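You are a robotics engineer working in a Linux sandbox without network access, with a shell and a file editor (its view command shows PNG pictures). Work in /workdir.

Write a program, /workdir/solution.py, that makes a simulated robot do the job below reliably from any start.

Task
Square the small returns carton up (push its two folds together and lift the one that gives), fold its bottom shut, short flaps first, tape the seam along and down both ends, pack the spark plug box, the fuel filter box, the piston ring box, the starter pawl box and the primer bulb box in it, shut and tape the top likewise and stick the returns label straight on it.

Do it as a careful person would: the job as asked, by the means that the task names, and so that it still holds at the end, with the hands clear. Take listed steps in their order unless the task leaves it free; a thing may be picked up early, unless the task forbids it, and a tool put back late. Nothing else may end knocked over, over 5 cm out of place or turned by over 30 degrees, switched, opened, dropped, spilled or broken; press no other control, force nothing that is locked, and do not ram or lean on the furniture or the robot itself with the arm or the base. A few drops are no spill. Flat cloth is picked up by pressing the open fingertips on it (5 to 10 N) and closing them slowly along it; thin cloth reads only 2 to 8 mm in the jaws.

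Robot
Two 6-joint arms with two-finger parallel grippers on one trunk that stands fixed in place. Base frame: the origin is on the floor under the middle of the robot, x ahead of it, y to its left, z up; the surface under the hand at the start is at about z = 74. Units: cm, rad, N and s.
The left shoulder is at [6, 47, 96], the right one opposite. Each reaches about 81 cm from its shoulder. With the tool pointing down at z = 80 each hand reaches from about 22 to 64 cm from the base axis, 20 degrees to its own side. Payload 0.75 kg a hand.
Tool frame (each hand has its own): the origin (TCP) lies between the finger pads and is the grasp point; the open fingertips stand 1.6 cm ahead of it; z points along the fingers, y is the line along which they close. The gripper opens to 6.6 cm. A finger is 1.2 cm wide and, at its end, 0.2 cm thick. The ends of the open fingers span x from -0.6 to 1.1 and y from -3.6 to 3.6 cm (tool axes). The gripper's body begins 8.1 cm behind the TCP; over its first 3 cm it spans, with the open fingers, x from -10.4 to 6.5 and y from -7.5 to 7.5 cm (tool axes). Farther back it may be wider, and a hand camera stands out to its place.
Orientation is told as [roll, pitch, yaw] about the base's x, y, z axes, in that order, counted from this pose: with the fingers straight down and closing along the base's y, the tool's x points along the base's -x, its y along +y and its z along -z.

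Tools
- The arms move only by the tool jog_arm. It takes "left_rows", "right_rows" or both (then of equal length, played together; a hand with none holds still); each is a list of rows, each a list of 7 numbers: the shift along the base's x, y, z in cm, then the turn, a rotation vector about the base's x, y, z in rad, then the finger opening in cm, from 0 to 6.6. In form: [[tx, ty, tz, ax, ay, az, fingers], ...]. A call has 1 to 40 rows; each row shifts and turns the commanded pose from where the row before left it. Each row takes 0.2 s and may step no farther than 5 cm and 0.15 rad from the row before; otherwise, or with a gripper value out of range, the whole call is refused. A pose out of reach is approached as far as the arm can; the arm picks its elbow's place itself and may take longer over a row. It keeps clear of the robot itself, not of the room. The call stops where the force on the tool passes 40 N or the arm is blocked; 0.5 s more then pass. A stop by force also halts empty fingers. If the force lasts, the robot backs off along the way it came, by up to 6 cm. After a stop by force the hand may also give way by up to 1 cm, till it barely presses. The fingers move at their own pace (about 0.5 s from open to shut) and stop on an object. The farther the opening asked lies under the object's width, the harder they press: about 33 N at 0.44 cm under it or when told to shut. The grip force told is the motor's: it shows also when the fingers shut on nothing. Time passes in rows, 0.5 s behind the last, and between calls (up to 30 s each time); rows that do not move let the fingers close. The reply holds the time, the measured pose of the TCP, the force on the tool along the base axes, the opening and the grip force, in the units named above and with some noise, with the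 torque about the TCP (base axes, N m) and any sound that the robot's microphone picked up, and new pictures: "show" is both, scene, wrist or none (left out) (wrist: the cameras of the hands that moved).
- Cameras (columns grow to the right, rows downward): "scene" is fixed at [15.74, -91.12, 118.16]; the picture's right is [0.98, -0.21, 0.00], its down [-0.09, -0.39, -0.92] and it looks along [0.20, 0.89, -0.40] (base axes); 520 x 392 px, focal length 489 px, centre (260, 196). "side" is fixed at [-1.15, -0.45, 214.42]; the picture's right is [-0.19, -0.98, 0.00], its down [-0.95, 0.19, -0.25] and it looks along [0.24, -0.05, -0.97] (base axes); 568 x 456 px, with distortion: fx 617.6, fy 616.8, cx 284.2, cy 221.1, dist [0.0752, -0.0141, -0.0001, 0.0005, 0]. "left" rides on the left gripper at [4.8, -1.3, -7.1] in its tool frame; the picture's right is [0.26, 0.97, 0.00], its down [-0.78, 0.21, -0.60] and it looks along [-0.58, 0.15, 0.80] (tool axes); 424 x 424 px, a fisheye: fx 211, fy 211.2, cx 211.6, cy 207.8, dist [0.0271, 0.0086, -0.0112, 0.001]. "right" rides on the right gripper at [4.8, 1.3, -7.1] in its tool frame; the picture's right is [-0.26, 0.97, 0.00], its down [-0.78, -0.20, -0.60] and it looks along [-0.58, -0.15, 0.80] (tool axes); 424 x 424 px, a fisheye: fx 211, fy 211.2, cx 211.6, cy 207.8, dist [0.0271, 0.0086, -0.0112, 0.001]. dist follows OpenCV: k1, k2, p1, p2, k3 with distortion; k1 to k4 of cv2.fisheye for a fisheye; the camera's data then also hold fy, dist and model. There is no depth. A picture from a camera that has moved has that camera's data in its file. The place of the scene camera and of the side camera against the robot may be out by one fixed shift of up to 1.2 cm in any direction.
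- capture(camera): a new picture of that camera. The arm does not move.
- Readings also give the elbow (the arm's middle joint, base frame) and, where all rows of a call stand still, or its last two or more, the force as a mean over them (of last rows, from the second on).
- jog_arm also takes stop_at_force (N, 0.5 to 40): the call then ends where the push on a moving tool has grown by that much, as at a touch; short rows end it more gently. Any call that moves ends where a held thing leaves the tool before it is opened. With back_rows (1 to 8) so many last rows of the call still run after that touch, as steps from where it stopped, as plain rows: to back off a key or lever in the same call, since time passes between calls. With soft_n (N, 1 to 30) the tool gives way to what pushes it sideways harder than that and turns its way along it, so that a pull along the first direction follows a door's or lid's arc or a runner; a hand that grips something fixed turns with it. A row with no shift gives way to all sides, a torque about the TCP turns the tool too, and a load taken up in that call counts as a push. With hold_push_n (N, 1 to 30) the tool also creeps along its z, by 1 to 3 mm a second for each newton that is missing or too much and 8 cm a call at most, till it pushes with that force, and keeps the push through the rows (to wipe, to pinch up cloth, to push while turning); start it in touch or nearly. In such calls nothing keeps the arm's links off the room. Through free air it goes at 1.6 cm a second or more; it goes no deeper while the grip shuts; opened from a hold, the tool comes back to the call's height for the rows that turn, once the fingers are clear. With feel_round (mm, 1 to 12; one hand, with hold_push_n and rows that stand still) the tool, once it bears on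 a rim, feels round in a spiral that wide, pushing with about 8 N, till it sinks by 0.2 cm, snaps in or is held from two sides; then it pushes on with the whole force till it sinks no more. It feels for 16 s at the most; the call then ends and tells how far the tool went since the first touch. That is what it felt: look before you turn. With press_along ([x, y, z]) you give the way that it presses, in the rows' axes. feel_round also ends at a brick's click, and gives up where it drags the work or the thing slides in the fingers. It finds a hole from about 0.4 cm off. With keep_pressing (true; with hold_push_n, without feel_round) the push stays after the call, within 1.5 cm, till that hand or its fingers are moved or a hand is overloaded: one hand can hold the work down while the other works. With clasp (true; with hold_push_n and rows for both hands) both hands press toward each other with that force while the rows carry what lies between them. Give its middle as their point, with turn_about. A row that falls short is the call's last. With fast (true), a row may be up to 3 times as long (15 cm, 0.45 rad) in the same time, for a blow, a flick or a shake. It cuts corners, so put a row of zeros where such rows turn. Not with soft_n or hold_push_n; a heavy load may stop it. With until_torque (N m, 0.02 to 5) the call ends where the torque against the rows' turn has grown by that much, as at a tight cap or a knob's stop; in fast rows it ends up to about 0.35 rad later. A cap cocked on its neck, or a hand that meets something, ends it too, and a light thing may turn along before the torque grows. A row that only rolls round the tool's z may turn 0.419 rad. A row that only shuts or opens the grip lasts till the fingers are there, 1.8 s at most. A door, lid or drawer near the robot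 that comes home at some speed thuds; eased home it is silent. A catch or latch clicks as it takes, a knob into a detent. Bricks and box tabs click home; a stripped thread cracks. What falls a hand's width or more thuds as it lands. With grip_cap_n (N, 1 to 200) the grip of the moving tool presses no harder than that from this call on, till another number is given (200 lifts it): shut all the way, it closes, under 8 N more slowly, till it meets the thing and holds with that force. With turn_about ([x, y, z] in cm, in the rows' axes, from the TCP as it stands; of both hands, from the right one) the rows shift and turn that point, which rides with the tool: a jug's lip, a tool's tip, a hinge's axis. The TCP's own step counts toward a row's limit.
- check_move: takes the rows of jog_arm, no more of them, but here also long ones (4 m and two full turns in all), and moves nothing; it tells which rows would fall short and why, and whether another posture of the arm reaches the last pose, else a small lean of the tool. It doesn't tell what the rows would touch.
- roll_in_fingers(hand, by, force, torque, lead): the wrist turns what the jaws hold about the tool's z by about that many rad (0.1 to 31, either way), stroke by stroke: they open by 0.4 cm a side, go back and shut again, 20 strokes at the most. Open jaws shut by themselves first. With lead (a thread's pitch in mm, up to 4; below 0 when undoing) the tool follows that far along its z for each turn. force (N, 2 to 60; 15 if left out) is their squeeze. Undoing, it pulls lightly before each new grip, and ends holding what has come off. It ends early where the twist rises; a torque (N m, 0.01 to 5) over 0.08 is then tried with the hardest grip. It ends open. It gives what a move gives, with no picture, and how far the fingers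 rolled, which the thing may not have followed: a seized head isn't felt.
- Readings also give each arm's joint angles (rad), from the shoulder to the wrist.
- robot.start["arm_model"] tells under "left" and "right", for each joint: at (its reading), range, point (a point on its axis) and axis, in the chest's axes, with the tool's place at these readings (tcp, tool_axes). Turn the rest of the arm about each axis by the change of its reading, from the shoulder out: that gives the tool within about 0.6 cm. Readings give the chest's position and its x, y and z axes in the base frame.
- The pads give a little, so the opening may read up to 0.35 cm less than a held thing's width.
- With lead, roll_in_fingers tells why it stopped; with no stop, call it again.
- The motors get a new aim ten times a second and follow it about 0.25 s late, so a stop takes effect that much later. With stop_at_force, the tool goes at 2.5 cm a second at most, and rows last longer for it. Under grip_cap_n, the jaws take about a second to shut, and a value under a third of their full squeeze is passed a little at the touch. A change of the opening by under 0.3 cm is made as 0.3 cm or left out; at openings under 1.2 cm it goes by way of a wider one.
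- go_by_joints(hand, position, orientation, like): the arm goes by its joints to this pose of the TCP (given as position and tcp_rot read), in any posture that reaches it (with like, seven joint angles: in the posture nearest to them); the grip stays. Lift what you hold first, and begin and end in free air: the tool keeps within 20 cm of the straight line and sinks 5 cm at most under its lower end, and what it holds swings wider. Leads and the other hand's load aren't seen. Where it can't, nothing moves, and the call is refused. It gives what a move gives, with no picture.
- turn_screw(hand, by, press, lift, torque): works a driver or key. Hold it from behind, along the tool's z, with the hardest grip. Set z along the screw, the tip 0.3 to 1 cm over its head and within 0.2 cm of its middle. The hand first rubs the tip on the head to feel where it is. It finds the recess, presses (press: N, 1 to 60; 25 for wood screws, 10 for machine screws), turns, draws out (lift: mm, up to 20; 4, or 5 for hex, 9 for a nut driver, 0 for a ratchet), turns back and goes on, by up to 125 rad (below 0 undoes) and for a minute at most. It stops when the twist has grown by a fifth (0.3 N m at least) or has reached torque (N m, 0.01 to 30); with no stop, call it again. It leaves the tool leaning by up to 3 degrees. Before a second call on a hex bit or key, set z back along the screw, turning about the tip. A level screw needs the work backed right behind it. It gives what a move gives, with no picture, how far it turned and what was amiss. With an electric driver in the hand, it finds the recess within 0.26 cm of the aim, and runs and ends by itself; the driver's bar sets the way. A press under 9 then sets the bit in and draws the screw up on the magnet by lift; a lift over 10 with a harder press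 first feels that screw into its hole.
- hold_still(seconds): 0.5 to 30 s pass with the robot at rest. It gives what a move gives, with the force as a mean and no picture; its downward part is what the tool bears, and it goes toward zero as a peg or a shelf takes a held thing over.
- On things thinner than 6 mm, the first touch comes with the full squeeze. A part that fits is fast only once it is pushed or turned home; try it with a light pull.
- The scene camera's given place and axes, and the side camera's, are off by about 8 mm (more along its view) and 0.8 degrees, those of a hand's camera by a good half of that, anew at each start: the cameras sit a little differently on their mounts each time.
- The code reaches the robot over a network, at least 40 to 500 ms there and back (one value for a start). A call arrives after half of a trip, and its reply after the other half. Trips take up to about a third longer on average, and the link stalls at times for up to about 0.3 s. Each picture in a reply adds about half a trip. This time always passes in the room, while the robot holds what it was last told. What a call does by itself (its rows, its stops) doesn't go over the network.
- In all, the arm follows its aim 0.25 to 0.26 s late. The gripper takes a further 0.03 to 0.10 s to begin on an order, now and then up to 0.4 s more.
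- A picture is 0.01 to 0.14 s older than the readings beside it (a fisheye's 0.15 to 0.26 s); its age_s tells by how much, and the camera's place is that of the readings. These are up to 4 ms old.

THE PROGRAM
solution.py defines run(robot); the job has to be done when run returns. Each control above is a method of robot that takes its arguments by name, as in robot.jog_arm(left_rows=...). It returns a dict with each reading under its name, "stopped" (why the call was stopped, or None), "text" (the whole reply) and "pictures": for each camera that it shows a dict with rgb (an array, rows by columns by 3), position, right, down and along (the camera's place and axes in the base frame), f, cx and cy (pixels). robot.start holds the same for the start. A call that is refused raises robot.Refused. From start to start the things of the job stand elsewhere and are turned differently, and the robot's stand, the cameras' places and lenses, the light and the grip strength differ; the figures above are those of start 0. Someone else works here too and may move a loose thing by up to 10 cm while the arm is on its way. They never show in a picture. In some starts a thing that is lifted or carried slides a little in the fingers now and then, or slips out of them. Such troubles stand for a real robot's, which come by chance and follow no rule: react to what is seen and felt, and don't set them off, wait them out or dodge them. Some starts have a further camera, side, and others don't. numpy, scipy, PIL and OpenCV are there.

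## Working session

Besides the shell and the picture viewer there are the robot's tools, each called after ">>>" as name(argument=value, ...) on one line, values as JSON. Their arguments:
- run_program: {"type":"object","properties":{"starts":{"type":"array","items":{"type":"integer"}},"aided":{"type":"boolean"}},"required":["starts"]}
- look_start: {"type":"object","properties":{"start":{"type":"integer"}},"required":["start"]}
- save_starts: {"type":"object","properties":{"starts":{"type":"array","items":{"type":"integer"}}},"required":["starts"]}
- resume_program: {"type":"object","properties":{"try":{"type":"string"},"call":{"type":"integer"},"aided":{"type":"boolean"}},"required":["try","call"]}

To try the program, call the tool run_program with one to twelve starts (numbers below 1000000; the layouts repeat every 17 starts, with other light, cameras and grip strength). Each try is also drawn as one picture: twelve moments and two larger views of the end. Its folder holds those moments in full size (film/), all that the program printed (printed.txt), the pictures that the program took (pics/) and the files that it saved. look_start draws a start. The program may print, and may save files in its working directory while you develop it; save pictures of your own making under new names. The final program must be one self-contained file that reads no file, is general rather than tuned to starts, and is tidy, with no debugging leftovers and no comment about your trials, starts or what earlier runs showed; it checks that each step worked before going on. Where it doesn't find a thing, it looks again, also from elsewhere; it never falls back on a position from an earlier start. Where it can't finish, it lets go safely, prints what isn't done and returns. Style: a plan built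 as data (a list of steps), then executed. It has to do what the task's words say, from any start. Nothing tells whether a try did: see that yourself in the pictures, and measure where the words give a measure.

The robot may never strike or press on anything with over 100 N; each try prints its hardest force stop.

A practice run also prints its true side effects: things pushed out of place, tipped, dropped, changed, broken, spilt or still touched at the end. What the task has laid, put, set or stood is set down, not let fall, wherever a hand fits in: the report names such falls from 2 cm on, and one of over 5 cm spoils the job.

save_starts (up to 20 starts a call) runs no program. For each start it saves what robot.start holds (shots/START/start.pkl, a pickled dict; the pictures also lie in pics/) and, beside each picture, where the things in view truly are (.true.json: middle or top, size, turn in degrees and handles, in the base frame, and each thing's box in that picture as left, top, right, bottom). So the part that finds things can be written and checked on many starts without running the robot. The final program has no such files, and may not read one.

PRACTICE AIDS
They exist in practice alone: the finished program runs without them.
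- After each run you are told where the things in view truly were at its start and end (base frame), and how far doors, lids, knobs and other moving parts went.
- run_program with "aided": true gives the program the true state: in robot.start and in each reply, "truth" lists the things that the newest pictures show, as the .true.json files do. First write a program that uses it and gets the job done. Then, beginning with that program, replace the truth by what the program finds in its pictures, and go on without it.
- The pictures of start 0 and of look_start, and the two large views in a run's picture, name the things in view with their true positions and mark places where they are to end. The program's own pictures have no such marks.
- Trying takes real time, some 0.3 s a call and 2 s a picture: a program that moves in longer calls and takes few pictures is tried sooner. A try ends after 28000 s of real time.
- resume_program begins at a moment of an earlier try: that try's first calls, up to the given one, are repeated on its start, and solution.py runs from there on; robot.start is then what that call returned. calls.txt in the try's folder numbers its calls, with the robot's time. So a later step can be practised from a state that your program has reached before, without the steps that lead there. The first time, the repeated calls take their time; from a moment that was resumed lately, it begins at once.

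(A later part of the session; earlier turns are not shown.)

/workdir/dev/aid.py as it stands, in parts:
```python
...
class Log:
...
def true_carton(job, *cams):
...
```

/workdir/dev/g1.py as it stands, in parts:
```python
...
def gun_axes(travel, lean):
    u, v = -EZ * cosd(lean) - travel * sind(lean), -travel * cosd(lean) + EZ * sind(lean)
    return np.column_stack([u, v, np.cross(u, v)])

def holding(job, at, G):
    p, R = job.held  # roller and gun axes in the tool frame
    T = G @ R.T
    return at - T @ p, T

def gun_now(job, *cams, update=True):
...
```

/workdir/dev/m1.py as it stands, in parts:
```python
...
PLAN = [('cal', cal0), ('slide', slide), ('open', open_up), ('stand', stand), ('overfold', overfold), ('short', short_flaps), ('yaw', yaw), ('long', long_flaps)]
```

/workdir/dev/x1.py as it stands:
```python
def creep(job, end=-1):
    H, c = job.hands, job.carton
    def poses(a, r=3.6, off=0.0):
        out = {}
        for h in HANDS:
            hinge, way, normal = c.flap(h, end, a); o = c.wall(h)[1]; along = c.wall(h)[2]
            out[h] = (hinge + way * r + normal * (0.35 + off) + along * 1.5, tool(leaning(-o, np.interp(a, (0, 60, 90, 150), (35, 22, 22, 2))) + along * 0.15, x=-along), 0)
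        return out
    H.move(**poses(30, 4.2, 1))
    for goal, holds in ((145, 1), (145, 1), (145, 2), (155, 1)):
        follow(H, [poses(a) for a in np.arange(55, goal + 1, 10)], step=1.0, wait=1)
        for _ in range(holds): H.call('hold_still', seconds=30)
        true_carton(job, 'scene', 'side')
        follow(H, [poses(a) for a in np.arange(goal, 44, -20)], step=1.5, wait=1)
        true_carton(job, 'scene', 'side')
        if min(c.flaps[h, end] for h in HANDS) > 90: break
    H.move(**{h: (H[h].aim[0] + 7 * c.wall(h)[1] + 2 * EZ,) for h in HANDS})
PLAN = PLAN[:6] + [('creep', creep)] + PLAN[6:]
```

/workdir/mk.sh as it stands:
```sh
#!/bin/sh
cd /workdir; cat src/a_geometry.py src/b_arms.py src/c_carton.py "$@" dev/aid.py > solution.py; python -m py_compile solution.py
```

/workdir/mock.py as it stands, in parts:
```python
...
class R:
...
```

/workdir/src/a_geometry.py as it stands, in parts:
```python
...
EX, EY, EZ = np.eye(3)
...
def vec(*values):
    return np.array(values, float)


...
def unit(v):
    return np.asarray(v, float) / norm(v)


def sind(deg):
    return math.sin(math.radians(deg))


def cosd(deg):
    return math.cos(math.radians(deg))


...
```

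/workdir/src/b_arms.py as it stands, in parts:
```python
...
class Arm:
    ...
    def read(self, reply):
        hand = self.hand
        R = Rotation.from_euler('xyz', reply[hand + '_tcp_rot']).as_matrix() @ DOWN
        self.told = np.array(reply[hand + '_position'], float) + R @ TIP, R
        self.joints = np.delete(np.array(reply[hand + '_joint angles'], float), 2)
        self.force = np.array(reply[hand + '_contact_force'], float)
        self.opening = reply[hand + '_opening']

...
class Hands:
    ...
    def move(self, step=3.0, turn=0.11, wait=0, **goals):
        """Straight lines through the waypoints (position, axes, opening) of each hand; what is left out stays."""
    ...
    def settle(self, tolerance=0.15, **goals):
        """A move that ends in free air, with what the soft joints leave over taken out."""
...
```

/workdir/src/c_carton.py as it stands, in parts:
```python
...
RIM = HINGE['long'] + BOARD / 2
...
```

>>> resume_program(try="019_start0", call=136, aided=true)

```text
start 0: the program ran to its end; ended at 347 s after 27 calls; force stops 0; side effects: rt carton back bottom is still touched; rt carton front bottom is still touched; rt gun is still touched; picture: runs/021_start0/film.png
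truly, at the start (base frame, cm): spark plug box middle [31.5, 33.1, 75.3], turned 164.0 degrees; small returns carton inside top [40.7, 3.6, 82.0], turned -96.0 degrees; fuel filter box middle [41.8, 29.2, 75.7], turned -172.0 degrees; piston ring box middle [31.1, -32.0, 75.0], turned -162.0 degrees; starter pawl box middle [32.7, -45.3, 75.2], turned -3.0 degrees; primer bulb box middle [44.4, -26.8, 75.6], turned -94.0 degrees; returns label middle [57.4, 33.2, 81.5], turned -53.0 degrees; small returns carton left bottom flap middle [37.0, 7.5, 75.0], turned to 0.0 degrees (shut 90.0, open 0.0); small returns carton back bottom flap middle [34.8, -10.9, 75.3], turned to 0.0 degrees (shut 90.0, open 0.0); small returns carton left wall middle [45.4, 6.7, 75.0], turned to 2.0 degrees (shut 90.0, open 0.0); small returns carton right bottom flap middle [34.8, -14.4, 74.6], turned to -0.0 degrees (shut 90.0, open 0.0); small returns carton front bottom flap middle [36.2, 4.0, 74.4], turned to 0.0 degrees (shut 90.0, open 0.0); small returns carton back wall middle [43.6, -11.8, 75.3], turned to 178.0 degrees (shut 90.0, open 0.0); small returns carton right wall middle [43.3, -15.3, 74.6], turned to 2.0 degrees (shut 90.0, open 0.0); small returns carton left top flap middle [53.9, 5.8, 75.0], turned to 0.0 degrees (shut 90.0, open 0.0); label feeder middle [59.5, 34.8, 77.7], turned -53.0 degrees
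truly, at the end (base frame, cm): small returns carton middle [34.9, -9.7, 86.8], turned -30.0 degrees; spark plug box middle [31.5, 33.1, 75.3], turned 164.0 degrees; small returns carton inside top [38.8, -3.1, 91.3], turned -30.0 degrees; fuel filter box middle [41.8, 29.2, 75.7], turned -172.0 degrees; piston ring box middle [31.1, -32.0, 75.0], turned -162.0 degrees; starter pawl box middle [32.7, -45.3, 75.2], turned -3.0 degrees; primer bulb box middle [44.4, -26.8, 75.6], turned -94.0 degrees; returns label middle [57.4, 33.2, 81.5], turned -53.0 degrees; small returns carton left bottom flap middle [32.7, 0.3, 91.3], turned to 93.5 degrees (shut 90.0, open 0.0); small returns carton front bottom flap middle [36.8, -6.5, 92.7], turned to 77.5 degrees (shut 90.0, open 0.0); small returns carton left wall middle [29.5, 2.4, 86.8], turned to 87.4 degrees (shut 90.0, open 0.0); small returns carton back bottom flap middle [41.4, -0.1, 92.7], turned to 78.7 degrees (shut 90.0, open 0.0); red tape gun middle [63.6, -35.1, 95.1], turned -29.0 degrees; small returns carton back wall middle [43.3, 3.2, 86.8], turned to 92.6 degrees (shut 90.0, open 0.0); small returns carton right bottom flap middle [45.5, -6.9, 91.6], turned to 89.4 degrees (shut 90.0, open 0.0); small returns carton left top flap middle [29.5, 2.4, 78.3], turned to -0.0 degrees (shut 90.0, open 0.0)
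truly, parts that move: small returns carton left bottom flap turns from 90 (shut) to 0 (open) degrees: 0 at the start, 0 to 93.5 on the way, 93.5 at the end; small returns carton back bottom flap turns from 90 (shut) to 0 (open) degrees: 0 at the start, 0 to 78.7 on the way, 78.7 at the end; small returns carton left wall turns from 90 (shut) to 0 (open) degrees: 2 at the start, 2 to 87.5 on the way, 87.4 at the end; small returns carton right bottom flap turns from 90 (shut) to 0 (open) degrees: -0 at the start, -0 to 89.4 on the way, 89.4 at the end; small returns carton front bottom flap turns from 90 (shut) to 0 (open) degrees: 0 at the start, 0 to 77.5 on the way, 77.5 at the end; small returns carton back wall turns from 90 (shut) to 0 (open) degrees: 178 at the start, 92.5 to 178 on the way, 92.6 at the end; small returns carton right wall turns from 90 (shut) to 0 (open) degrees: 2 at the start, 2 to 87.5 on the way, 87.5 at the end; small returns carton left top flap turns from 90 (shut) to 0 (open) degrees: 0 at the start, 0 to 0 on the way, -0 at the end
resumed after long 00308.30_43_13_100_34_-20_102.pkl 00308.30_43_13_100_34_-20_102
#137 r[ 47.  -33.8  89.1] e[-0.3  0.1  0.1] r0 F[-5 -1 -1] o4.60  
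#138 r[ 47.4 -33.9  80.1] e[ 0.1 -0.   0.1] r0 F[2 0 2] o4.60  
#139 r[ 47.1 -33.9  79.9] e[-0.2  0.  -0.1] r0 F[-5 -2  1] o4.60  
#140 r[ 47.5 -33.9  80.2] e[ 0.2 -0.   0.2] r0 F[-3 -1  0] o4.60  
#141 r[ 47.3 -33.8  79.9] e[-0.   0.1 -0.1] r0 F[ 4  0 -1] o4.60  
#142 r[ 47.2 -33.8  74.8] e[-0.1  0.1 -0.2] r0 F[2 0 1] o4.60  
#143 r[ 47.1 -34.1  74.9] e[-0.1 -0.1 -0.1] r1 F[-3  0  0] o4.60  
#144 r[ 47.6 -33.8  75.2] e[0.3 0.1 0.2] r1 F[ 2  1 -2] o4.60  
#145 r[ 47.1 -34.   75. ] e[-0.2 -0.1 -0. ] r1 F[0 1 2] o4.60  
#146 r[ 47.1 -34.1  75. ] e[-0.2 -0.2 -0. ] r1 F[2 2 5] o2.17  
#147 r[ 50.6 -28.   84.5] e[-0.2 -0.1 -0.3] r1 F[-3  1 -2] o2.17  
   roller [ 68.6 -36.3  76.4] in carton [-42.2 -13.3  10.5] w az -83.1 el 44.0 in tool [-21.   -3.7  -2.3] [ 0.6 -1.3 -0.3]
#149 r[ 57.5 -32.1  93.4] e[-0.2 -0.2  0.2] r3 F[ 1 -1  3] o2.17  
   roller [ 68.2 -37.3  75.2] in carton [-42.3 -14.4  11.7] w az -105.1 el -0.0 in tool [-21.3  -3.7  -2.6] [ 0.2 -0.9 -1.1]
#151 r[ 62.6 -31.9 101.7] e[-0.2 -0.1 -1.3] r1 F[ 0 -1 -6] o2.17  
   roller [ 61.1 -34.4  79.6] in carton [-34.7 -15.5   7.3] w az -113.9 el 1.1 in tool [-21.7  -3.8  -2.8] [ 1.  -0.9 -1.2]
== pick: call 154 t336
#155 l[ 33.3   0.1 100.8] e[ 0.2 -0.2 -0.5] r0 F[ 3 -6  1] o6.60  
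#156 l[32.8  0.3 98.2] e[-0.3  0.  -0.1] r0 F[ 3 -6  1] o6.60  
#157 l[33.1  0.3 98.6] e[0.  0.  0.3] r0 F[-2  5 -2] o6.60  
#158 l[33.2  0.2 98.5] e[ 0.1 -0.   0.2] r0 F[0 0 2] o6.60  
#159 l[33.   0.1 98.2] e[-0.1 -0.1 -0.1] r0 F[-2  3 -2] o6.60  
#160 l[33.3 -0.1 93.1] e[ 0.2 -0.4  1.4] r2 F[-1 -1 12] o6.55  
   CARTON#162 [39.1 -3.3 86.9] x az 149.4 el -0.1 z [   0    0 -100] angle 87.4 fb77 ft2 rb89 bb78 lb93 fit 0.08 
== hold: call 163 t347
```

```bash
cd /workdir; head -6 runs/021_start0/printed.txt | cut -c1-190; python mont.py 21 0.85 3 '*_scene' '*_right@-1'
```

```text
resumed after long 00308.30_43_13_100_34_-20_102.pkl 00308.30_43_13_100_34_-20_102
#137 r[ 47.  -33.8  89.1] e[-0.3  0.1  0.1] r0 F[-5 -1 -1] o4.60  
#138 r[ 47.4 -33.9  80.1] e[ 0.1 -0.   0.1] r0 F[2 0 2] o4.60  
#139 r[ 47.1 -33.9  79.9] e[-0.2  0.  -0.1] r0 F[-5 -2  1] o4.60  
#140 r[ 47.5 -33.9  80.2] e[ 0.2 -0.   0.2] r0 F[-3 -1  0] o4.60  
#141 r[ 47.3 -33.8  79.9] e[-0.   0.1 -0.1] r0 F[ 4  0 -1] o4.60  
(720, 1326, 3)
```

View /workdir/view/a.png

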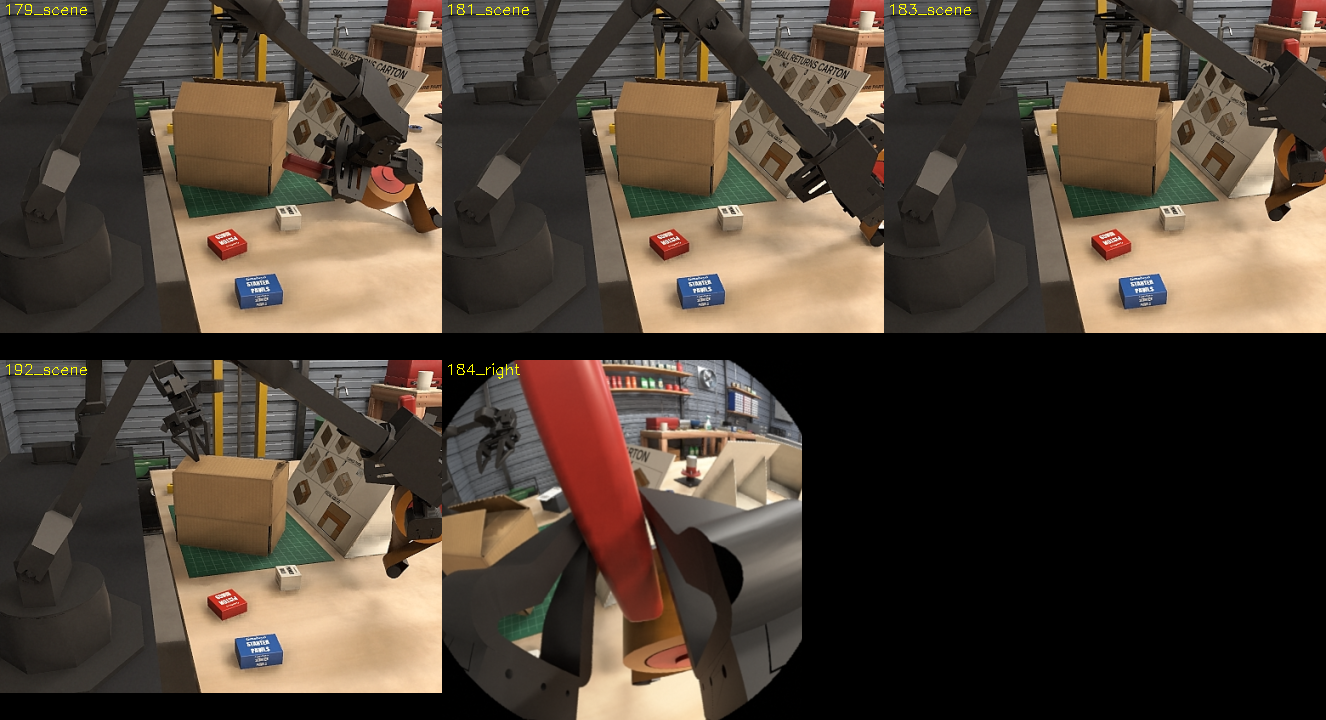

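```bash
cd /workdir
cat > dev/g2.py <<'E'
def tape1(job):
    H, c = job.hands, job.carton
    x = unit(c.R[:, 0] * vec(1, 1, 0))
    for _ in range(2):
        H.move(left=(H['left'].aim[0] - 0.6 * EZ,), step=0.8, wait=1)
        true_carton(job, 'scene')
    top = c.p + RIM * EZ
    at = lambda s, h, lean: holding(job, top + s * x + h * EZ, gun_axes(x, lean))
    def look():
        true_carton(job, 'scene', 'left'); gun_now(job, 'side', update=False); print('   ', [n for n in Log.truth if 'carton' not in n and 'box' not in n])
    H.move(right=[(H['right'].aim[0] + 10 * EZ,), at(-16, -3, -15)], step=2, turn=0.06); H.settle(right=at(-14.5, -6, -15), step=1)
    gun_now(job, 'scene', 'side')
    H.move(right=at(-11.7, -6, -15), step=0.5, wait=2); look()
    H.move(right=at(-11.7, -1.5, -15), step=0.5, wait=1); look()
    H.move(right=[at(-11.35 - 0.35 * cosd(a), 0.35 * sind(a), -15 + a / 6) for a in (0, 45, 90)] + [at(-9, 0.35, 0)], step=0.4, wait=1); look()
    H.move(right=at(-4, 0.35, 0), step=0.5, wait=1); look()
PLAN += [('tape1', tape1)]
E
./mk.sh dev/m1.py dev/x1.py dev/g1.py dev/g2.py; python mock.py hold v | cut -c1-150 | grep -E 'WARN|FAIL|==|#'
```

```text
#164 l[33.1  0.2 91.1] e[ 0. -0.  0.] r0 F[0 0 0] o6.60  
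#166 l[33.1  0.2 90.5] e[ 0. -0.  0.] r0 F[0 0 0] o6.60  
#168 r[ 62.9 -14.3 108.4] e[ 0.4  0.1 -0.5] r2 F[0 0 0] o0.00  
#169 r[ 61.4 -13.5 104.8] e[ 0.1  0.1 -1.1] r2 F[0 0 0] o0.00  
#170 r[ 60.9 -13.8 108.1] e[-0.3 -0.2  2.2] r2 F[0 0 0] o0.00  
#171 r[ 61.8 -13.3 104.2] e[ 0.5  0.2 -1.7] r1 F[0 0 0] o0.00  
#172 r[ 60.7 -13.8 107.5] e[-0.5 -0.2  1.6] r1 F[0 0 0] o0.00  
#175 r[ 58.3 -12.4 107.4] e[-0.5 -0.3  1.5] r1 F[0 0 0] o0.00  
#179 r[ 58.3 -12.4 112.5] e[-0.6 -0.2  2.1] r2 F[0 0 0] o0.00  
#183 r[ 51.1  -8.5 115.2] e[-0.7 -0.5  1.1] r1 F[0 0 0] o0.00  
#187 r[ 46.9  -6.  115. ] e[-0.6 -0.5  0.9] r1 F[0 0 0] o0.00  
== tape1
```

>>> resume_program(try="021_start0", call=163, aided=true)

```text
start 0: the program ran to its end; ended at 373 s after 28 calls; force stops 0; side effects: rt carton back bottom is still touched; rt carton front bottom is still touched; rt gun is still touched; picture: runs/022_start0/film.png
truly, at the start (base frame, cm): spark plug box middle [31.5, 33.1, 75.3], turned 164.0 degrees; small returns carton inside top [40.7, 3.6, 82.0], turned -96.0 degrees; fuel filter box middle [41.8, 29.2, 75.7], turned -172.0 degrees; piston ring box middle [31.1, -32.0, 75.0], turned -162.0 degrees; starter pawl box middle [32.7, -45.3, 75.2], turned -3.0 degrees; primer bulb box middle [44.4, -26.8, 75.6], turned -94.0 degrees; returns label middle [57.4, 33.2, 81.5], turned -53.0 degrees; small returns carton left bottom flap middle [37.0, 7.5, 75.0], turned to 0.0 degrees (shut 90.0, open 0.0); small returns carton back bottom flap middle [34.8, -10.9, 75.3], turned to 0.0 degrees (shut 90.0, open 0.0); small returns carton left wall middle [45.4, 6.7, 75.0], turned to 2.0 degrees (shut 90.0, open 0.0); small returns carton right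 bottom flap middle [34.8, -14.4, 74.6], turned to -0.0 degrees (shut 90.0, open 0.0); small returns carton front bottom flap middle [36.2, 4.0, 74.4], turned to 0.0 degrees (shut 90.0, open 0.0); small returns carton back wall middle [43.6, -11.8, 75.3], turned to 178.0 degrees (shut 90.0, open 0.0); small returns carton right wall middle [43.3, -15.3, 74.6], turned to 2.0 degrees (shut 90.0, open 0.0); small returns carton left top flap middle [53.9, 5.8, 75.0], turned to 0.0 degrees (shut 90.0, open 0.0); label feeder middle [59.5, 34.8, 77.7], turned -53.0 degrees
truly, at the end (base frame, cm): small returns carton middle [34.9, -9.7, 86.8], turned -30.0 degrees; spark plug box middle [31.5, 33.1, 75.3], turned 164.0 degrees; small returns carton inside top [38.8, -3.1, 91.3], turned -30.0 degrees; fuel filter box middle [41.8, 29.2, 75.7], turned -172.0 degrees; piston ring box middle [31.1, -32.0, 75.0], turned -162.0 degrees; starter pawl box middle [32.7, -45.3, 75.2], turned -3.0 degrees; primer bulb box middle [44.4, -26.8, 75.6], turned -94.0 degrees; returns label middle [57.4, 33.2, 81.5], turned -53.0 degrees; small returns carton left bottom flap middle [32.7, 0.3, 91.3], turned to 93.4 degrees (shut 90.0, open 0.0); small returns carton left wall middle [29.5, 2.4, 86.8], turned to 87.4 degrees (shut 90.0, open 0.0); small returns carton front bottom flap middle [36.9, -6.5, 92.0], turned to 88.1 degrees (shut 90.0, open 0.0); small returns carton back bottom flap middle [41.4, -0.1, 91.9], turned to 90.3 degrees (shut 90.0, open 0.0); red tape gun middle [50.0, -10.0, 107.5], turned -32.0 degrees; small returns carton back wall middle [43.3, 3.2, 86.8], turned to 92.6 degrees (shut 90.0, open 0.0); small returns carton right bottom flap middle [45.6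, -6.9, 91.5], turned to 90.0 degrees (shut 90.0, open 0.0); small returns carton left top flap middle [29.5, 2.4, 78.3], turned to -0.0 degrees (shut 90.0, open 0.0)
truly, parts that move: small returns carton left bottom flap turns from 90 (shut) to 0 (open) degrees: 0 at the start, 0 to 93.5 on the way, 93.4 at the end; small returns carton back bottom flap turns from 90 (shut) to 0 (open) degrees: 0 at the start, 0 to 90.3 on the way, 90.3 at the end; small returns carton left wall turns from 90 (shut) to 0 (open) degrees: 2 at the start, 2 to 87.5 on the way, 87.4 at the end; small returns carton right bottom flap turns from 90 (shut) to 0 (open) degrees: -0 at the start, -0 to 90 on the way, 90 at the end; small returns carton front bottom flap turns from 90 (shut) to 0 (open) degrees: 0 at the start, 0 to 88.1 on the way, 88.1 at the end; small returns carton back wall turns from 90 (shut) to 0 (open) degrees: 178 at the start, 92.5 to 178 on the way, 92.6 at the end; small returns carton right wall turns from 90 (shut) to 0 (open) degrees: 2 at the start, 2 to 87.5 on the way, 87.5 at the end; small returns carton left top flap turns from 90 (shut) to 0 (open) degrees: 0 at the start, 0 to 0 on the way, -0 at the end
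resumed after hold 00347.10_33_1_95_62_-35_103.pkl 00347.10_33_1_95_62_-35_103
#164 l[33.3 -0.2 92.7] e[ 0.2 -0.4  1.6] r2 F[-1  1 13] o6.53  
   CARTON#165 [39.1 -3.3 86.8] x az 149.4 el -0.0 z [   0    0 -100] angle 87.4 fb81 ft2 rb89 bb84 lb93 fit 0.08 
#166 l[33.3 -0.2 92.2] e[ 0.2 -0.5  1.7] r2 F[-2  1 16] o6.50  
   CARTON#167 [39.1 -3.3 86.8] x az 149.5 el -0.0 z [   0    0 -100] angle 87.4 fb87 ft2 rb89 bb90 lb93 fit 0.08 
#168 r[ 62.3 -14.3 109.2] e[-0.2  0.1  0.3] r1 F[-7 -2 -3] o2.17  
#169 r[ 61.2 -13.6 106.1] e[-0.  -0.   0.2] r1 F[ 1  0 -2] o2.17  
#170 r[ 61.4 -13.7 105.9] e[ 0.1 -0.2  0.1] r0 F[-6 -2 -4] o2.17  
#171 r[ 61.2 -13.4 106. ] e[-0.   0.2  0.1] r0 F[-1  0 -3] o2.17  
#172 r[ 61.3 -13.6 105.3] e[ 0.1 -0.1 -0.5] r1 F[ 5  1 -5] o2.17  
   roller [ 51.4 -11.1  85.1] in carton [-14.5  -0.5   1.7] w az -121.1 el 1.2 in tool [-22.2  -3.7  -3. ] [ 0.7 -1.1 -1.2]
#175 r[ 59.3 -12.5 105.8] e[ 0.4 -0.4 -0.6] r1 F[ 8  2 -5] o2.17  
   CARTON#177 [39.1 -3.3 86.8] x az 149.5 el -0.0 z [   0    0 -100] angle 87.4 fb88 ft2 rb90 bb90 lb93 fit 0.08 
   roller [49.9 -9.7 85.4] in carton [-12.6  -0.1   1.5] w az -123.0 el 1.0 in tool [-22.2  -3.7  -2.7] [-0.9 -0.9 -1.1]
    ['returns label', 'red tape gun']
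#179 r[ 59.3 -12.3 110.2] e[ 0.4 -0.2 -0.7] r2 F[ 2 -1 -7] o2.17  
   CARTON#181 [39.1 -3.3 86.8] x az 149.5 el -0.0 z [   0    0 -100] angle 87.4 fb88 ft2 rb90 bb90 lb93 fit 0.08 
   roller [50.  -9.7 89.7] in carton [-12.6  -0.1  -2.9] w az -122.6 el 1.2 in tool [-22.2  -3.7  -2.7] [-0.9 -0.9 -1.3]
    ['returns label', 'red tape gun']
#183 r[ 52.7  -8.7 114.6] e[ 0.9 -0.8  0.1] r3 F[10  0 -2] o2.18  heard: rip
   CARTON#185 [39.1 -3.3 86.8] x az 149.5 el -0.0 z [   0    0 -100] angle 87.4 fb88 ft2 rb90 bb90 lb93 fit 0.08 
   roller [49.4 -9.5 92.4] in carton [-11.9  -0.1  -5.6] w az -121.7 el 0.0 in tool [-22.1  -3.1  -2.7] [ 0.8 -0.7 -2.9]
    ['returns label', 'red tape gun']
#187 r[ 48.6  -6.3 114.7] e[ 1.1 -1.   0.2] r4 F[10 -2 -1] o2.50  
   CARTON#189 [39.1 -3.3 86.8] x az 149.5 el -0.0 z [   0    0 -100] angle 87.4 fb88 ft2 rb90 bb90 lb93 fit 0.08 
   roller [49.4 -9.6 92.4] in carton [-12.1  -0.2  -5.6] w az -122.9 el -0.1 in tool [-22.4   1.3  -2.7] [  0.1  -0.8 -14.1]
    ['returns label', 'red tape gun']
== tape1: call 191 t373
```

```bash
cd /workdir; head -12 runs/022_start0/printed.txt | cut -c1-190; python mont.py 22 0.85 4 '*_scene@-4~:100,0,520,392' '*_left@-4~'
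```

```text
resumed after hold 00347.10_33_1_95_62_-35_103.pkl 00347.10_33_1_95_62_-35_103
#164 l[33.3 -0.2 92.7] e[ 0.2 -0.4  1.6] r2 F[-1  1 13] o6.53  
   CARTON#165 [39.1 -3.3 86.8] x az 149.4 el -0.0 z [   0    0 -100] angle 87.4 fb81 ft2 rb89 bb84 lb93 fit 0.08 
#166 l[33.3 -0.2 92.2] e[ 0.2 -0.5  1.7] r2 F[-2  1 16] o6.50  
   CARTON#167 [39.1 -3.3 86.8] x az 149.5 el -0.0 z [   0    0 -100] angle 87.4 fb87 ft2 rb89 bb90 lb93 fit 0.08 
#168 r[ 62.3 -14.3 109.2] e[-0.2  0.1  0.3] r1 F[-7 -2 -3] o2.17  
#169 r[ 61.2 -13.6 106.1] e[-0.  -0.   0.2] r1 F[ 1  0 -2] o2.17  
#170 r[ 61.4 -13.7 105.9] e[ 0.1 -0.2  0.1] r0 F[-6 -2 -4] o2.17  
#171 r[ 61.2 -13.4 106. ] e[-0.   0.2  0.1] r0 F[-1  0 -3] o2.17  
#172 r[ 61.3 -13.6 105.3] e[ 0.1 -0.1 -0.5] r1 F[ 5  1 -5] o2.17  
   roller [ 51.4 -11.1  85.1] in carton [-14.5  -0.5   1.7] w az -121.1 el 1.2 in tool [-22.2  -3.7  -3. ] [ 0.7 -1.1 -1.2]
#175 r[ 59.3 -12.5 105.8] e[ 0.4 -0.4 -0.6] r1 F[ 8  2 -5] o2.17  
(720, 1440, 3)
```

View /workdir/view/a.png

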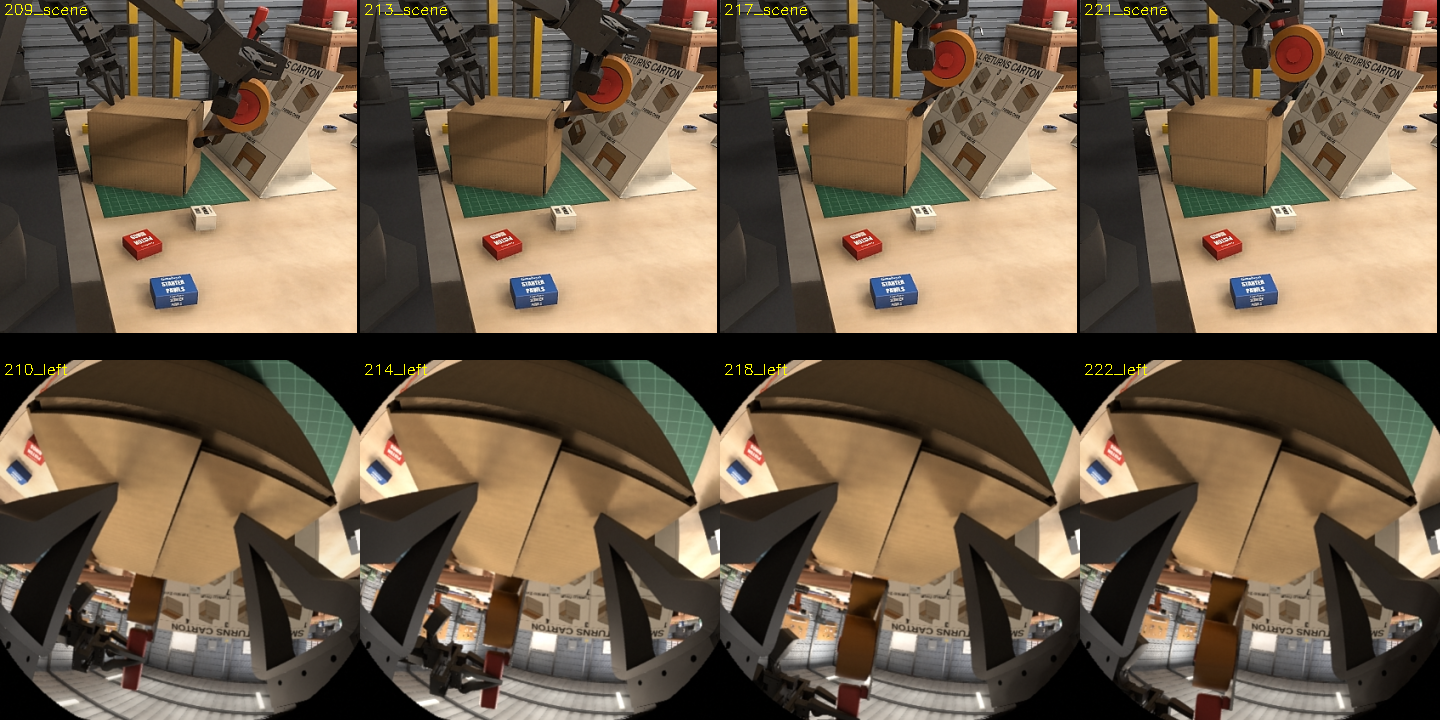

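```bash
cd /workdir; python mont.py 22 3.2 4 '*_scene@-4~:290,80,400,210'; ls runs/022_start0/pics | tail -22 | grep png | tr '\n' ' '; python - <<'E'
import cv2,glob,numpy as np
a=cv2.imread('view/a.png')
fs=sorted(glob.glob('runs/022_start0/pics/*side.png'))[-4:]
b=np.hstack([cv2.resize(cv2.imread(f)[70:200,240:350],None,fx=3.2,fy=3.2,interpolation=cv2.INTER_CUBIC) for f in fs])
m=np.vstack([a,b]); m=(255*(m/255.)**0.65).astype(np.uint8)
cv2.imwrite('view/a.png',m)
E
```

```text
(416, 1408, 3)
210_left.png 211_side.png 213_scene.png 214_left.png 215_side.png 217_scene.png 218_left.png 219_side.png 221_scene.png 222_left.png 223_side.png 
```

View /workdir/view/a.png

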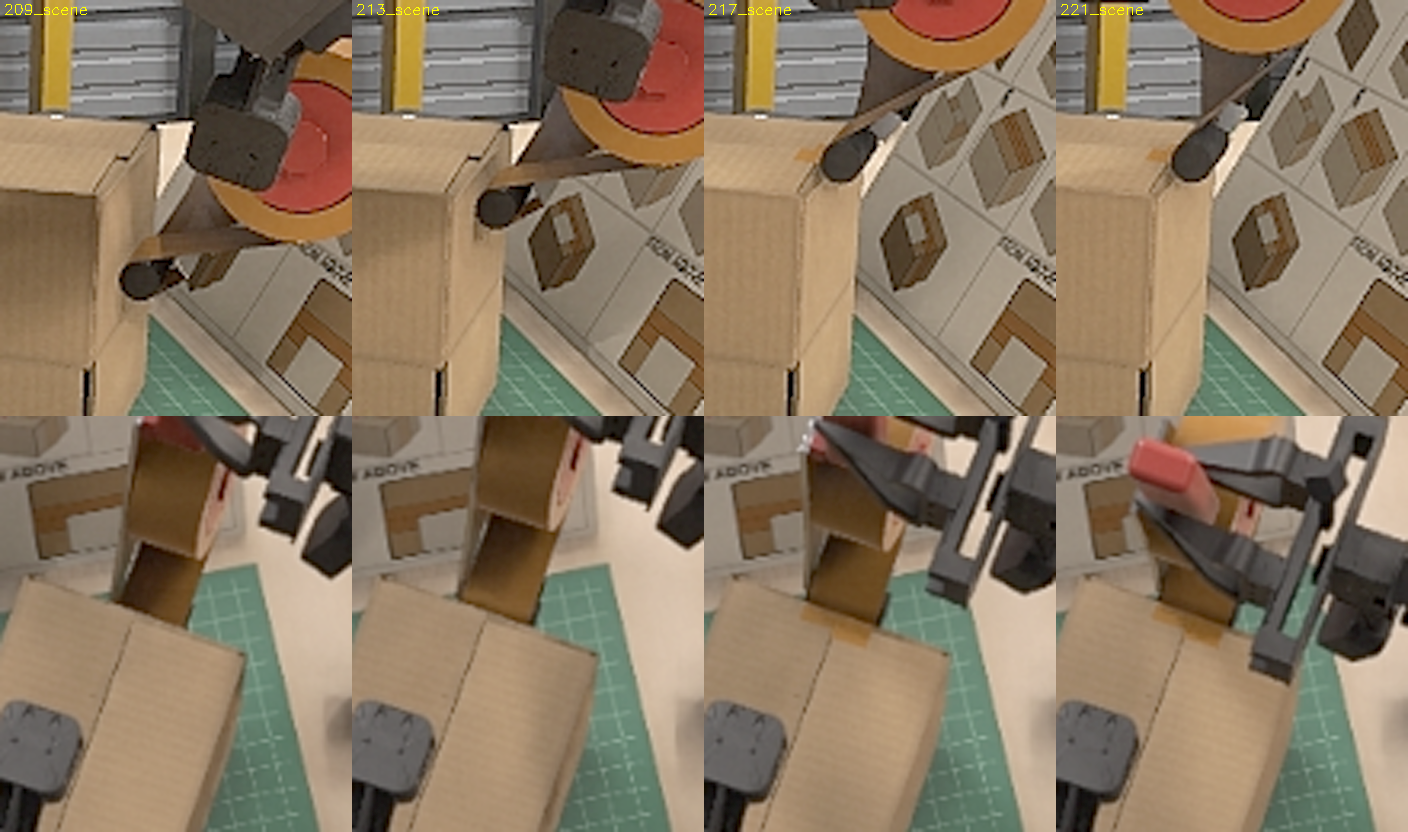

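```bash
cd /workdir
cat > dev/g2.py <<'E'
def tape0(job):
    H, c = job.hands, job.carton
    x = unit(c.R[:, 0] * vec(1, 1, 0))
    H.move(left=(H['left'].aim[0] - 1.3 * EZ,), step=0.8, wait=1)
    top = c.p + RIM * EZ
    at = lambda s, h, lean: holding(job, top + s * x + h * EZ, gun_axes(x, lean))
    H.move(right=[(H['right'].aim[0] + 10 * EZ,), at(-16, -3, -25)], step=2, turn=0.06); H.settle(right=at(-14, -6, -25), step=1)
    gun_now(job, 'scene', 'side')
def tape1(job):
    H, c = job.hands, job.carton
    x = unit(c.R[:, 0] * vec(1, 1, 0)); top = c.p + RIM * EZ
    at = lambda s, h, lean: holding(job, top + s * x + h * EZ, gun_axes(x, lean))
    def look():
        true_carton(job, 'scene'); gun_now(job, 'side', update=False)
    H.move(right=at(-11.2, -6, -25), step=0.5, wait=2)
    H.move(right=at(-11.2, -4.5, -25), step=0.5, wait=1); look()
    H.move(right=at(-10.4, -4.5, -25), step=0.5, wait=2)
    H.move(right=at(-10.4, -3, -25), step=0.5, wait=1); look()
    H.move(right=at(-10.4, -0.5, -25), step=0.5, wait=1); look()
    H.move(right=[at(-10.9, 1.0, -25), at(-10.5, 1.3, -25), at(-9.5, 0.7, -20)], step=0.4, wait=1); look()
    H.move(right=at(-6, 0.7, -15), step=0.5, wait=1); look()
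    H.move(right=at(-2, 0.7, -15), step=0.5, wait=1); look()
PLAN += [('tape0', tape0), ('tape1', tape1)]
E
cat > zoom.py <<'E'
import cv2,glob,numpy as np,sys
# zoom.py run n scale scene-crop side-crop
d=glob.glob(f'runs/{int(sys.argv[1]):03d}_*')[0]; n=int(sys.argv[2]); sc=float(sys.argv[3]); rows=[]
for it in sys.argv[4:]:
    cam,c=it.split(':'); x0,y0,x1,y1=map(int,c.split(','))
    rows.append(np.hstack([cv2.resize(cv2.imread(f)[y0:y1,x0:x1],None,fx=sc,fy=sc,interpolation=cv2.INTER_CUBIC) for f in sorted(glob.glob(f'{d}/pics/*{cam}.png'))[-n:]]))
W=max(r.shape[1] for r in rows); m=np.vstack([np.pad(r,((0,0),(0,W-r.shape[1]),(0,0))) for r in rows])
cv2.imwrite('view/a.png',(255*(m/255.)**0.7).astype(np.uint8)); print(m.shape)
E
./mk.sh dev/m1.py dev/x1.py dev/g1.py dev/g2.py; python mock.py hold v | cut -c1-150 | grep -E 'WARN|FAIL|=='
```

```text
== tape0
== tape1
```

>>> resume_program(try="021_start0", call=163, aided=true)

```text
start 0: the program ran to its end; ended at 374 s after 28 calls; force stops 0; side effects: rt carton back bottom is still touched; rt carton front bottom is still touched; rt gun is still touched; picture: runs/023_start0/film.png
truly, at the start (base frame, cm): spark plug box middle [31.5, 33.1, 75.3], turned 164.0 degrees; small returns carton inside top [40.7, 3.6, 82.0], turned -96.0 degrees; fuel filter box middle [41.8, 29.2, 75.7], turned -172.0 degrees; piston ring box middle [31.1, -32.0, 75.0], turned -162.0 degrees; starter pawl box middle [32.7, -45.3, 75.2], turned -3.0 degrees; primer bulb box middle [44.4, -26.8, 75.6], turned -94.0 degrees; returns label middle [57.4, 33.2, 81.5], turned -53.0 degrees; small returns carton left bottom flap middle [37.0, 7.5, 75.0], turned to 0.0 degrees (shut 90.0, open 0.0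); small returns carton back bottom flap middle [34.8, -10.9, 75.3], turned to 0.0 degrees (shut 90.0, open 0.0); small returns carton left wall middle [45.4, 6.7, 75.0], turned to 2.0 degrees (shut 90.0, open 0.0); small returns carton right bottom flap middle [34.8, -14.4, 74.6], turned to -0.0 degrees (shut 90.0, open 0.0); small returns carton front bottom flap middle [36.2, 4.0, 74.4], turned to 0.0 degrees (shut 90.0, open 0.0); small returns carton back wall middle [43.6, -11.8, 75.3], turned to 178.0 degrees (shut 90.0, open 0.0); small returns carton right wall middle [43.3, -15.3, 74.6], turned to 2.0 degrees (shut 90.0, open 0.0); small returns carton left top flap middle [53.9, 5.8, 75.0], turned to 0.0 degrees (shut 90.0, open 0.0); label feeder middle [59.5, 34.8, 77.7], turned -53.0 degrees
truly, at the end (base frame, cm): small returns carton middle [35.0, -9.8, 86.8], turned -30.0 degrees; spark plug box middle [31.5, 33.1, 75.3], turned 164.0 degrees; small returns carton inside top [38.8, -3.2, 91.3], turned -30.0 degrees; fuel filter box middle [41.8, 29.2, 75.7], turned -172.0 degrees; piston ring box middle [31.1, -32.0, 75.0], turned -162.0 degrees; starter pawl box middle [32.7, -45.3, 75.2], turned -3.0 degrees; primer bulb box middle [44.4, -26.8, 75.6], turned -94.0 degrees; returns label middle [57.4, 33.2, 81.5], turned -53.0 degrees; small returns carton left bottom flap middle [32.7, 0.3, 91.3], turned to 93.4 degrees (shut 90.0, open 0.0); small returns carton left wall middle [29.5, 2.4, 86.8], turned to 87.4 degrees (shut 90.0, open 0.0); small returns carton front bottom flap middle [36.9, -6.5, 92.0], turned to 88.0 degrees (shut 90.0, open 0.0); small returns carton back bottom flap middle [41.4, -0.2, 91.9], turned to 90.3 degrees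 (shut 90.0, open 0.0); red tape gun middle [51.8, -11.6, 107.2], turned -26.0 degrees; small returns carton back wall middle [43.3, 3.1, 86.8], turned to 92.6 degrees (shut 90.0, open 0.0); small returns carton right bottom flap middle [45.6, -6.9, 91.5], turned to 90.0 degrees (shut 90.0, open 0.0); small returns carton left top flap middle [29.5, 2.4, 78.3], turned to -0.0 degrees (shut 90.0, open 0.0)
truly, parts that move: small returns carton left bottom flap turns from 90 (shut) to 0 (open) degrees: 0 at the start, 0 to 93.5 on the way, 93.4 at the end; small returns carton back bottom flap turns from 90 (shut) to 0 (open) degrees: 0 at the start, 0 to 90.3 on the way, 90.3 at the end; small returns carton left wall turns from 90 (shut) to 0 (open) degrees: 2 at the start, 2 to 87.4 on the way, 87.4 at the end; small returns carton right bottom flap turns from 90 (shut) to 0 (open) degrees: -0 at the start, -0 to 90 on the way, 90 at the end; small returns carton front bottom flap turns from 90 (shut) to 0 (open) degrees: 0 at the start, 0 to 88 on the way, 88 at the end; small returns carton back wall turns from 90 (shut) to 0 (open) degrees: 178 at the start, 92.6 to 178 on the way, 92.6 at the end; small returns carton right wall turns from 90 (shut) to 0 (open) degrees: 2 at the start, 2 to 2 on the way, 2 at the end; small returns carton left top flap turns from 90 (shut) to 0 (open) degrees: 0 at the start, 0 to 0 on the way, -0 at the end
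resumed after hold 00347.10_33_1_95_62_-35_103.pkl 00347.10_33_1_95_62_-35_103
#164 l[33.3 -0.2 92.2] e[ 0.2 -0.5  1.8] r2 F[-4  3 16] o6.53  
#165 r[ 65.4 -16.1 107.2] e[ 0.1 -0.1  0.3] r2 F[-6 -2 -3] o2.17  
#166 r[ 63.7 -15.  104.2] e[0.1 0.  0.3] r1 F[ 0  1 -3] o2.17  
#167 r[ 63.6 -15.1 103.8] e[-0.  -0.1 -0. ] r0 F[ 0  0 -2] o2.17  
   roller [ 51.  -10.5  85.4] in carton [-13.9  -0.1   1.5] w az -120.9 el 0.1 in tool [-22.3  -3.7  -2.9] [ 1. -1. -1.]
== tape0: call 170 t356
#171 r[ 61.8 -14.2 104.1] e[ 0.4 -0.6 -0.4] r2 F[ 9  0 -6] o2.17  
#172 r[ 61.7 -14.1 105.5] e[ 0.3 -0.5 -0.6] r2 F[ 2 -2 -7] o2.17  
   CARTON#173 [39.1 -3.3 86.8] x az 149.5 el 0.0 z [   0    0 -100] angle 87.4 fb87 ft2 rb90 bb90 lb93 fit 0.08 
   roller [49.8 -9.8 86.6] in carton [-12.5  -0.2   0.2] w az -122.4 el 0.9 in tool [-22.3  -3.5  -2.8] [ 0.  -0.8 -1.4]
#175 r[ 61.2 -14.1 105.7] e[ 0.6 -0.9 -0.3] r3 F[11 -1 -5] o2.18  
#176 r[ 61.2 -13.9 106.9] e[ 0.5 -0.7 -0.6] r3 F[ 3 -3 -7] o2.18  
   CARTON#177 [39.1 -3.3 86.8] x az 149.5 el 0.0 z [   0    0 -100] angle 87.4 fb87 ft2 rb90 bb90 lb93 fit 0.08 
   roller [49.9 -9.6 87.7] in carton [-12.5   0.1  -0.8] w az -123.7 el 0.8 in tool [-22.4  -3.2  -2.5] [-0.9 -0.4 -2.5]
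#179 r[ 61.3 -13.8 109.5] e[ 0.6 -0.6 -0.6] r3 F[ 3 -1 -8] o2.18  
   CARTON#180 [39.1 -3.3 86.8] x az 149.5 el 0.0 z [   0    0 -100] angle 87.4 fb87 ft2 rb90 bb90 lb93 fit 0.08 
   roller [50.1 -9.4 90.1] in carton [-12.5   0.4  -3.3] w az -124.6 el 0.9 in tool [-22.4  -3.1  -2.4] [-1.7 -0.3 -2.7]
#182 r[ 59.3 -12.9 112.6] e[ 0.8 -1.1  0.3] r3 F[ 9 -1 -1] o2.18  heard: rip
   CARTON#183 [39.1 -3.3 86.8] x az 149.5 el 0.0 z [   0    0 -100] angle 87.4 fb87 ft2 rb90 bb90 lb93 fit 0.08 
   roller [49.6 -9.4 92.4] in carton [-12.1   0.1  -5.5] w az -124.1 el 0.1 in tool [-22.4  -3.1  -2.7] [-1.  -0.7 -2.6]
#185 r[ 54.9 -10.5 114.4] e[ 0.9 -1.3  1.2] r4 F[10 -3  1] o2.37  
   CARTON#186 [39.1 -3.3 86.8] x az 149.5 el 0.0 z [   0    0 -100] angle 87.4 fb88 ft2 rb90 bb90 lb93 fit 0.08 
   roller [49.6 -9.5 92.4] in carton [-12.1  -0.   -5.6] w az -124.5 el -0.7 in tool [-22.5  -0.1  -2.7] [ -1.3  -0.9 -10.4]
#188 r[ 51.5  -8.7 115.1] e[ 1.  -1.5  1.8] r6 F[10 -4  4] o2.63  
   CARTON#189 [39.1 -3.3 86.8] x az 149.5 el 0.0 z [   0    0 -100] angle 87.4 fb88 ft2 rb90 bb90 lb93 fit 0.08 
   roller [49.3 -9.6 92.5] in carton [-12.   -0.3  -5.6] w az -124.1 el -1.0 in tool [-22.4   2.8  -2.8] [ -0.5  -1.  -17.9]
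== tape1: call 191 t374
```

```bash
cd /workdir; head -16 runs/023_start0/printed.txt | cut -c1-190; python zoom.py 23 6 2.2 scene:260,80,370,210 side:240,90,350,220
```

```text
resumed after hold 00347.10_33_1_95_62_-35_103.pkl 00347.10_33_1_95_62_-35_103
#164 l[33.3 -0.2 92.2] e[ 0.2 -0.5  1.8] r2 F[-4  3 16] o6.53  
#165 r[ 65.4 -16.1 107.2] e[ 0.1 -0.1  0.3] r2 F[-6 -2 -3] o2.17  
#166 r[ 63.7 -15.  104.2] e[0.1 0.  0.3] r1 F[ 0  1 -3] o2.17  
#167 r[ 63.6 -15.1 103.8] e[-0.  -0.1 -0. ] r0 F[ 0  0 -2] o2.17  
   roller [ 51.  -10.5  85.4] in carton [-13.9  -0.1   1.5] w az -120.9 el 0.1 in tool [-22.3  -3.7  -2.9] [ 1. -1. -1.]
== tape0: call 170 t356
#171 r[ 61.8 -14.2 104.1] e[ 0.4 -0.6 -0.4] r2 F[ 9  0 -6] o2.17  
#172 r[ 61.7 -14.1 105.5] e[ 0.3 -0.5 -0.6] r2 F[ 2 -2 -7] o2.17  
   CARTON#173 [39.1 -3.3 86.8] x az 149.5 el 0.0 z [   0    0 -100] angle 87.4 fb87 ft2 rb90 bb90 lb93 fit 0.08 
   roller [49.8 -9.8 86.6] in carton [-12.5  -0.2   0.2] w az -122.4 el 0.9 in tool [-22.3  -3.5  -2.8] [ 0.  -0.8 -1.4]
#175 r[ 61.2 -14.1 105.7] e[ 0.6 -0.9 -0.3] r3 F[11 -1 -5] o2.18  
#176 r[ 61.2 -13.9 106.9] e[ 0.5 -0.7 -0.6] r3 F[ 3 -3 -7] o2.18  
   CARTON#177 [39.1 -3.3 86.8] x az 149.5 el 0.0 z [   0    0 -100] angle 87.4 fb87 ft2 rb90 bb90 lb93 fit 0.08 
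   roller [49.9 -9.6 87.7] in carton [-12.5   0.1  -0.8] w az -123.7 el 0.8 in tool [-22.4  -3.2  -2.5] [-0.9 -0.4 -2.5]
#179 r[ 61.3 -13.8 109.5] e[ 0.6 -0.6 -0.6] r3 F[ 3 -1 -8] o2.18  
(572, 1452, 3)
```

View /workdir/view/a.png

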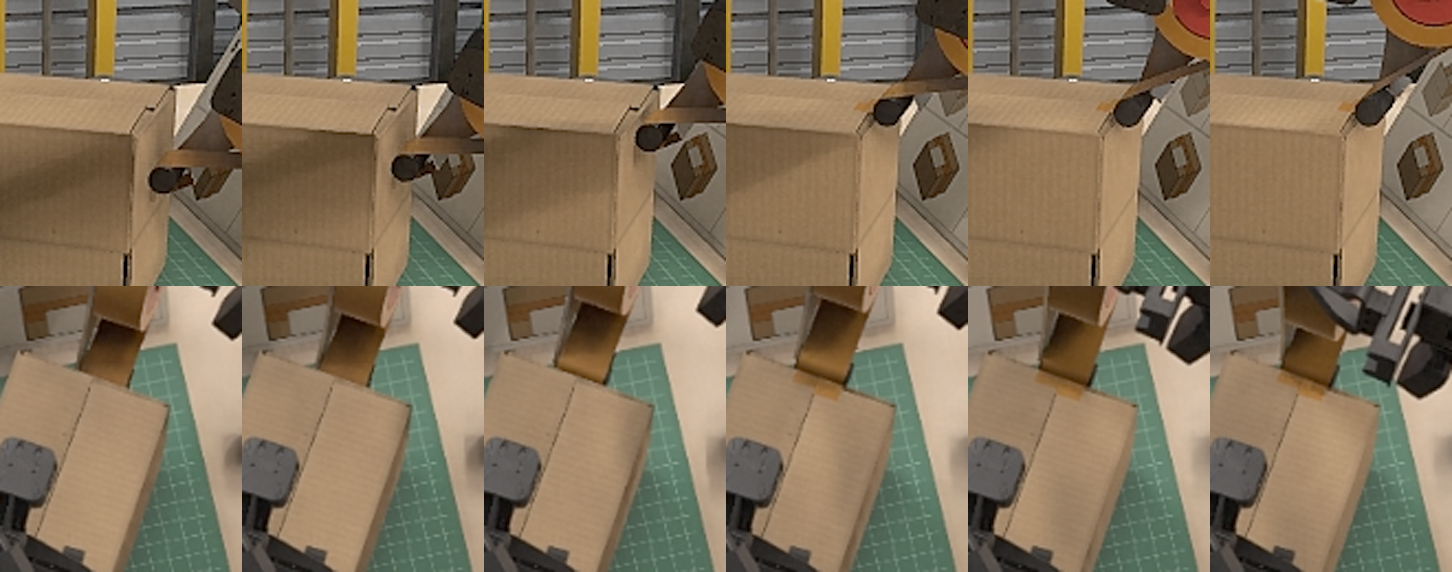

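```bash
cd /workdir; python - <<'E'
s=open('dev/g2.py').read()
a=s.index("    H.move(right=at(-11.2, -6, -25)"); b=s.index("PLAN +=")
s=s[:a]+'''    H.settle(right=at(-14, -6, -58), step=1.5, turn=0.06); gun_now(job, 'scene', 'side')
    H.move(right=at(-11.5, -6, -58), step=0.5, wait=2)
    H.move(right=at(-11.5, -3, -58), step=0.5, wait=1); look()
    H.move(right=at(-11.5, 0, -58), step=0.5, wait=1); look()
    H.move(right=[at(-12.5, 0.5, -50), at(-12.5, 2.3, -35), at(-10.3, 2.3, -20)], step=0.8, turn=0.05, wait=1); look()
    H.move(right=at(-10.3, 0.5, -20), step=0.5, wait=1); look()
    H.move(right=at(-6, 0.5, -15), step=0.5, wait=1); look()
    H.move(right=at(-2, 0.5, -15), step=0.5, wait=1); look()
'''+s[b:]
open('dev/g2.py','w').write(s)
E
./mk.sh dev/m1.py dev/x1.py dev/g1.py dev/g2.py; python mock.py tape0 v | cut -c1-150 | grep -E 'WARN|FAIL|=='
```

```text
== tape1
```

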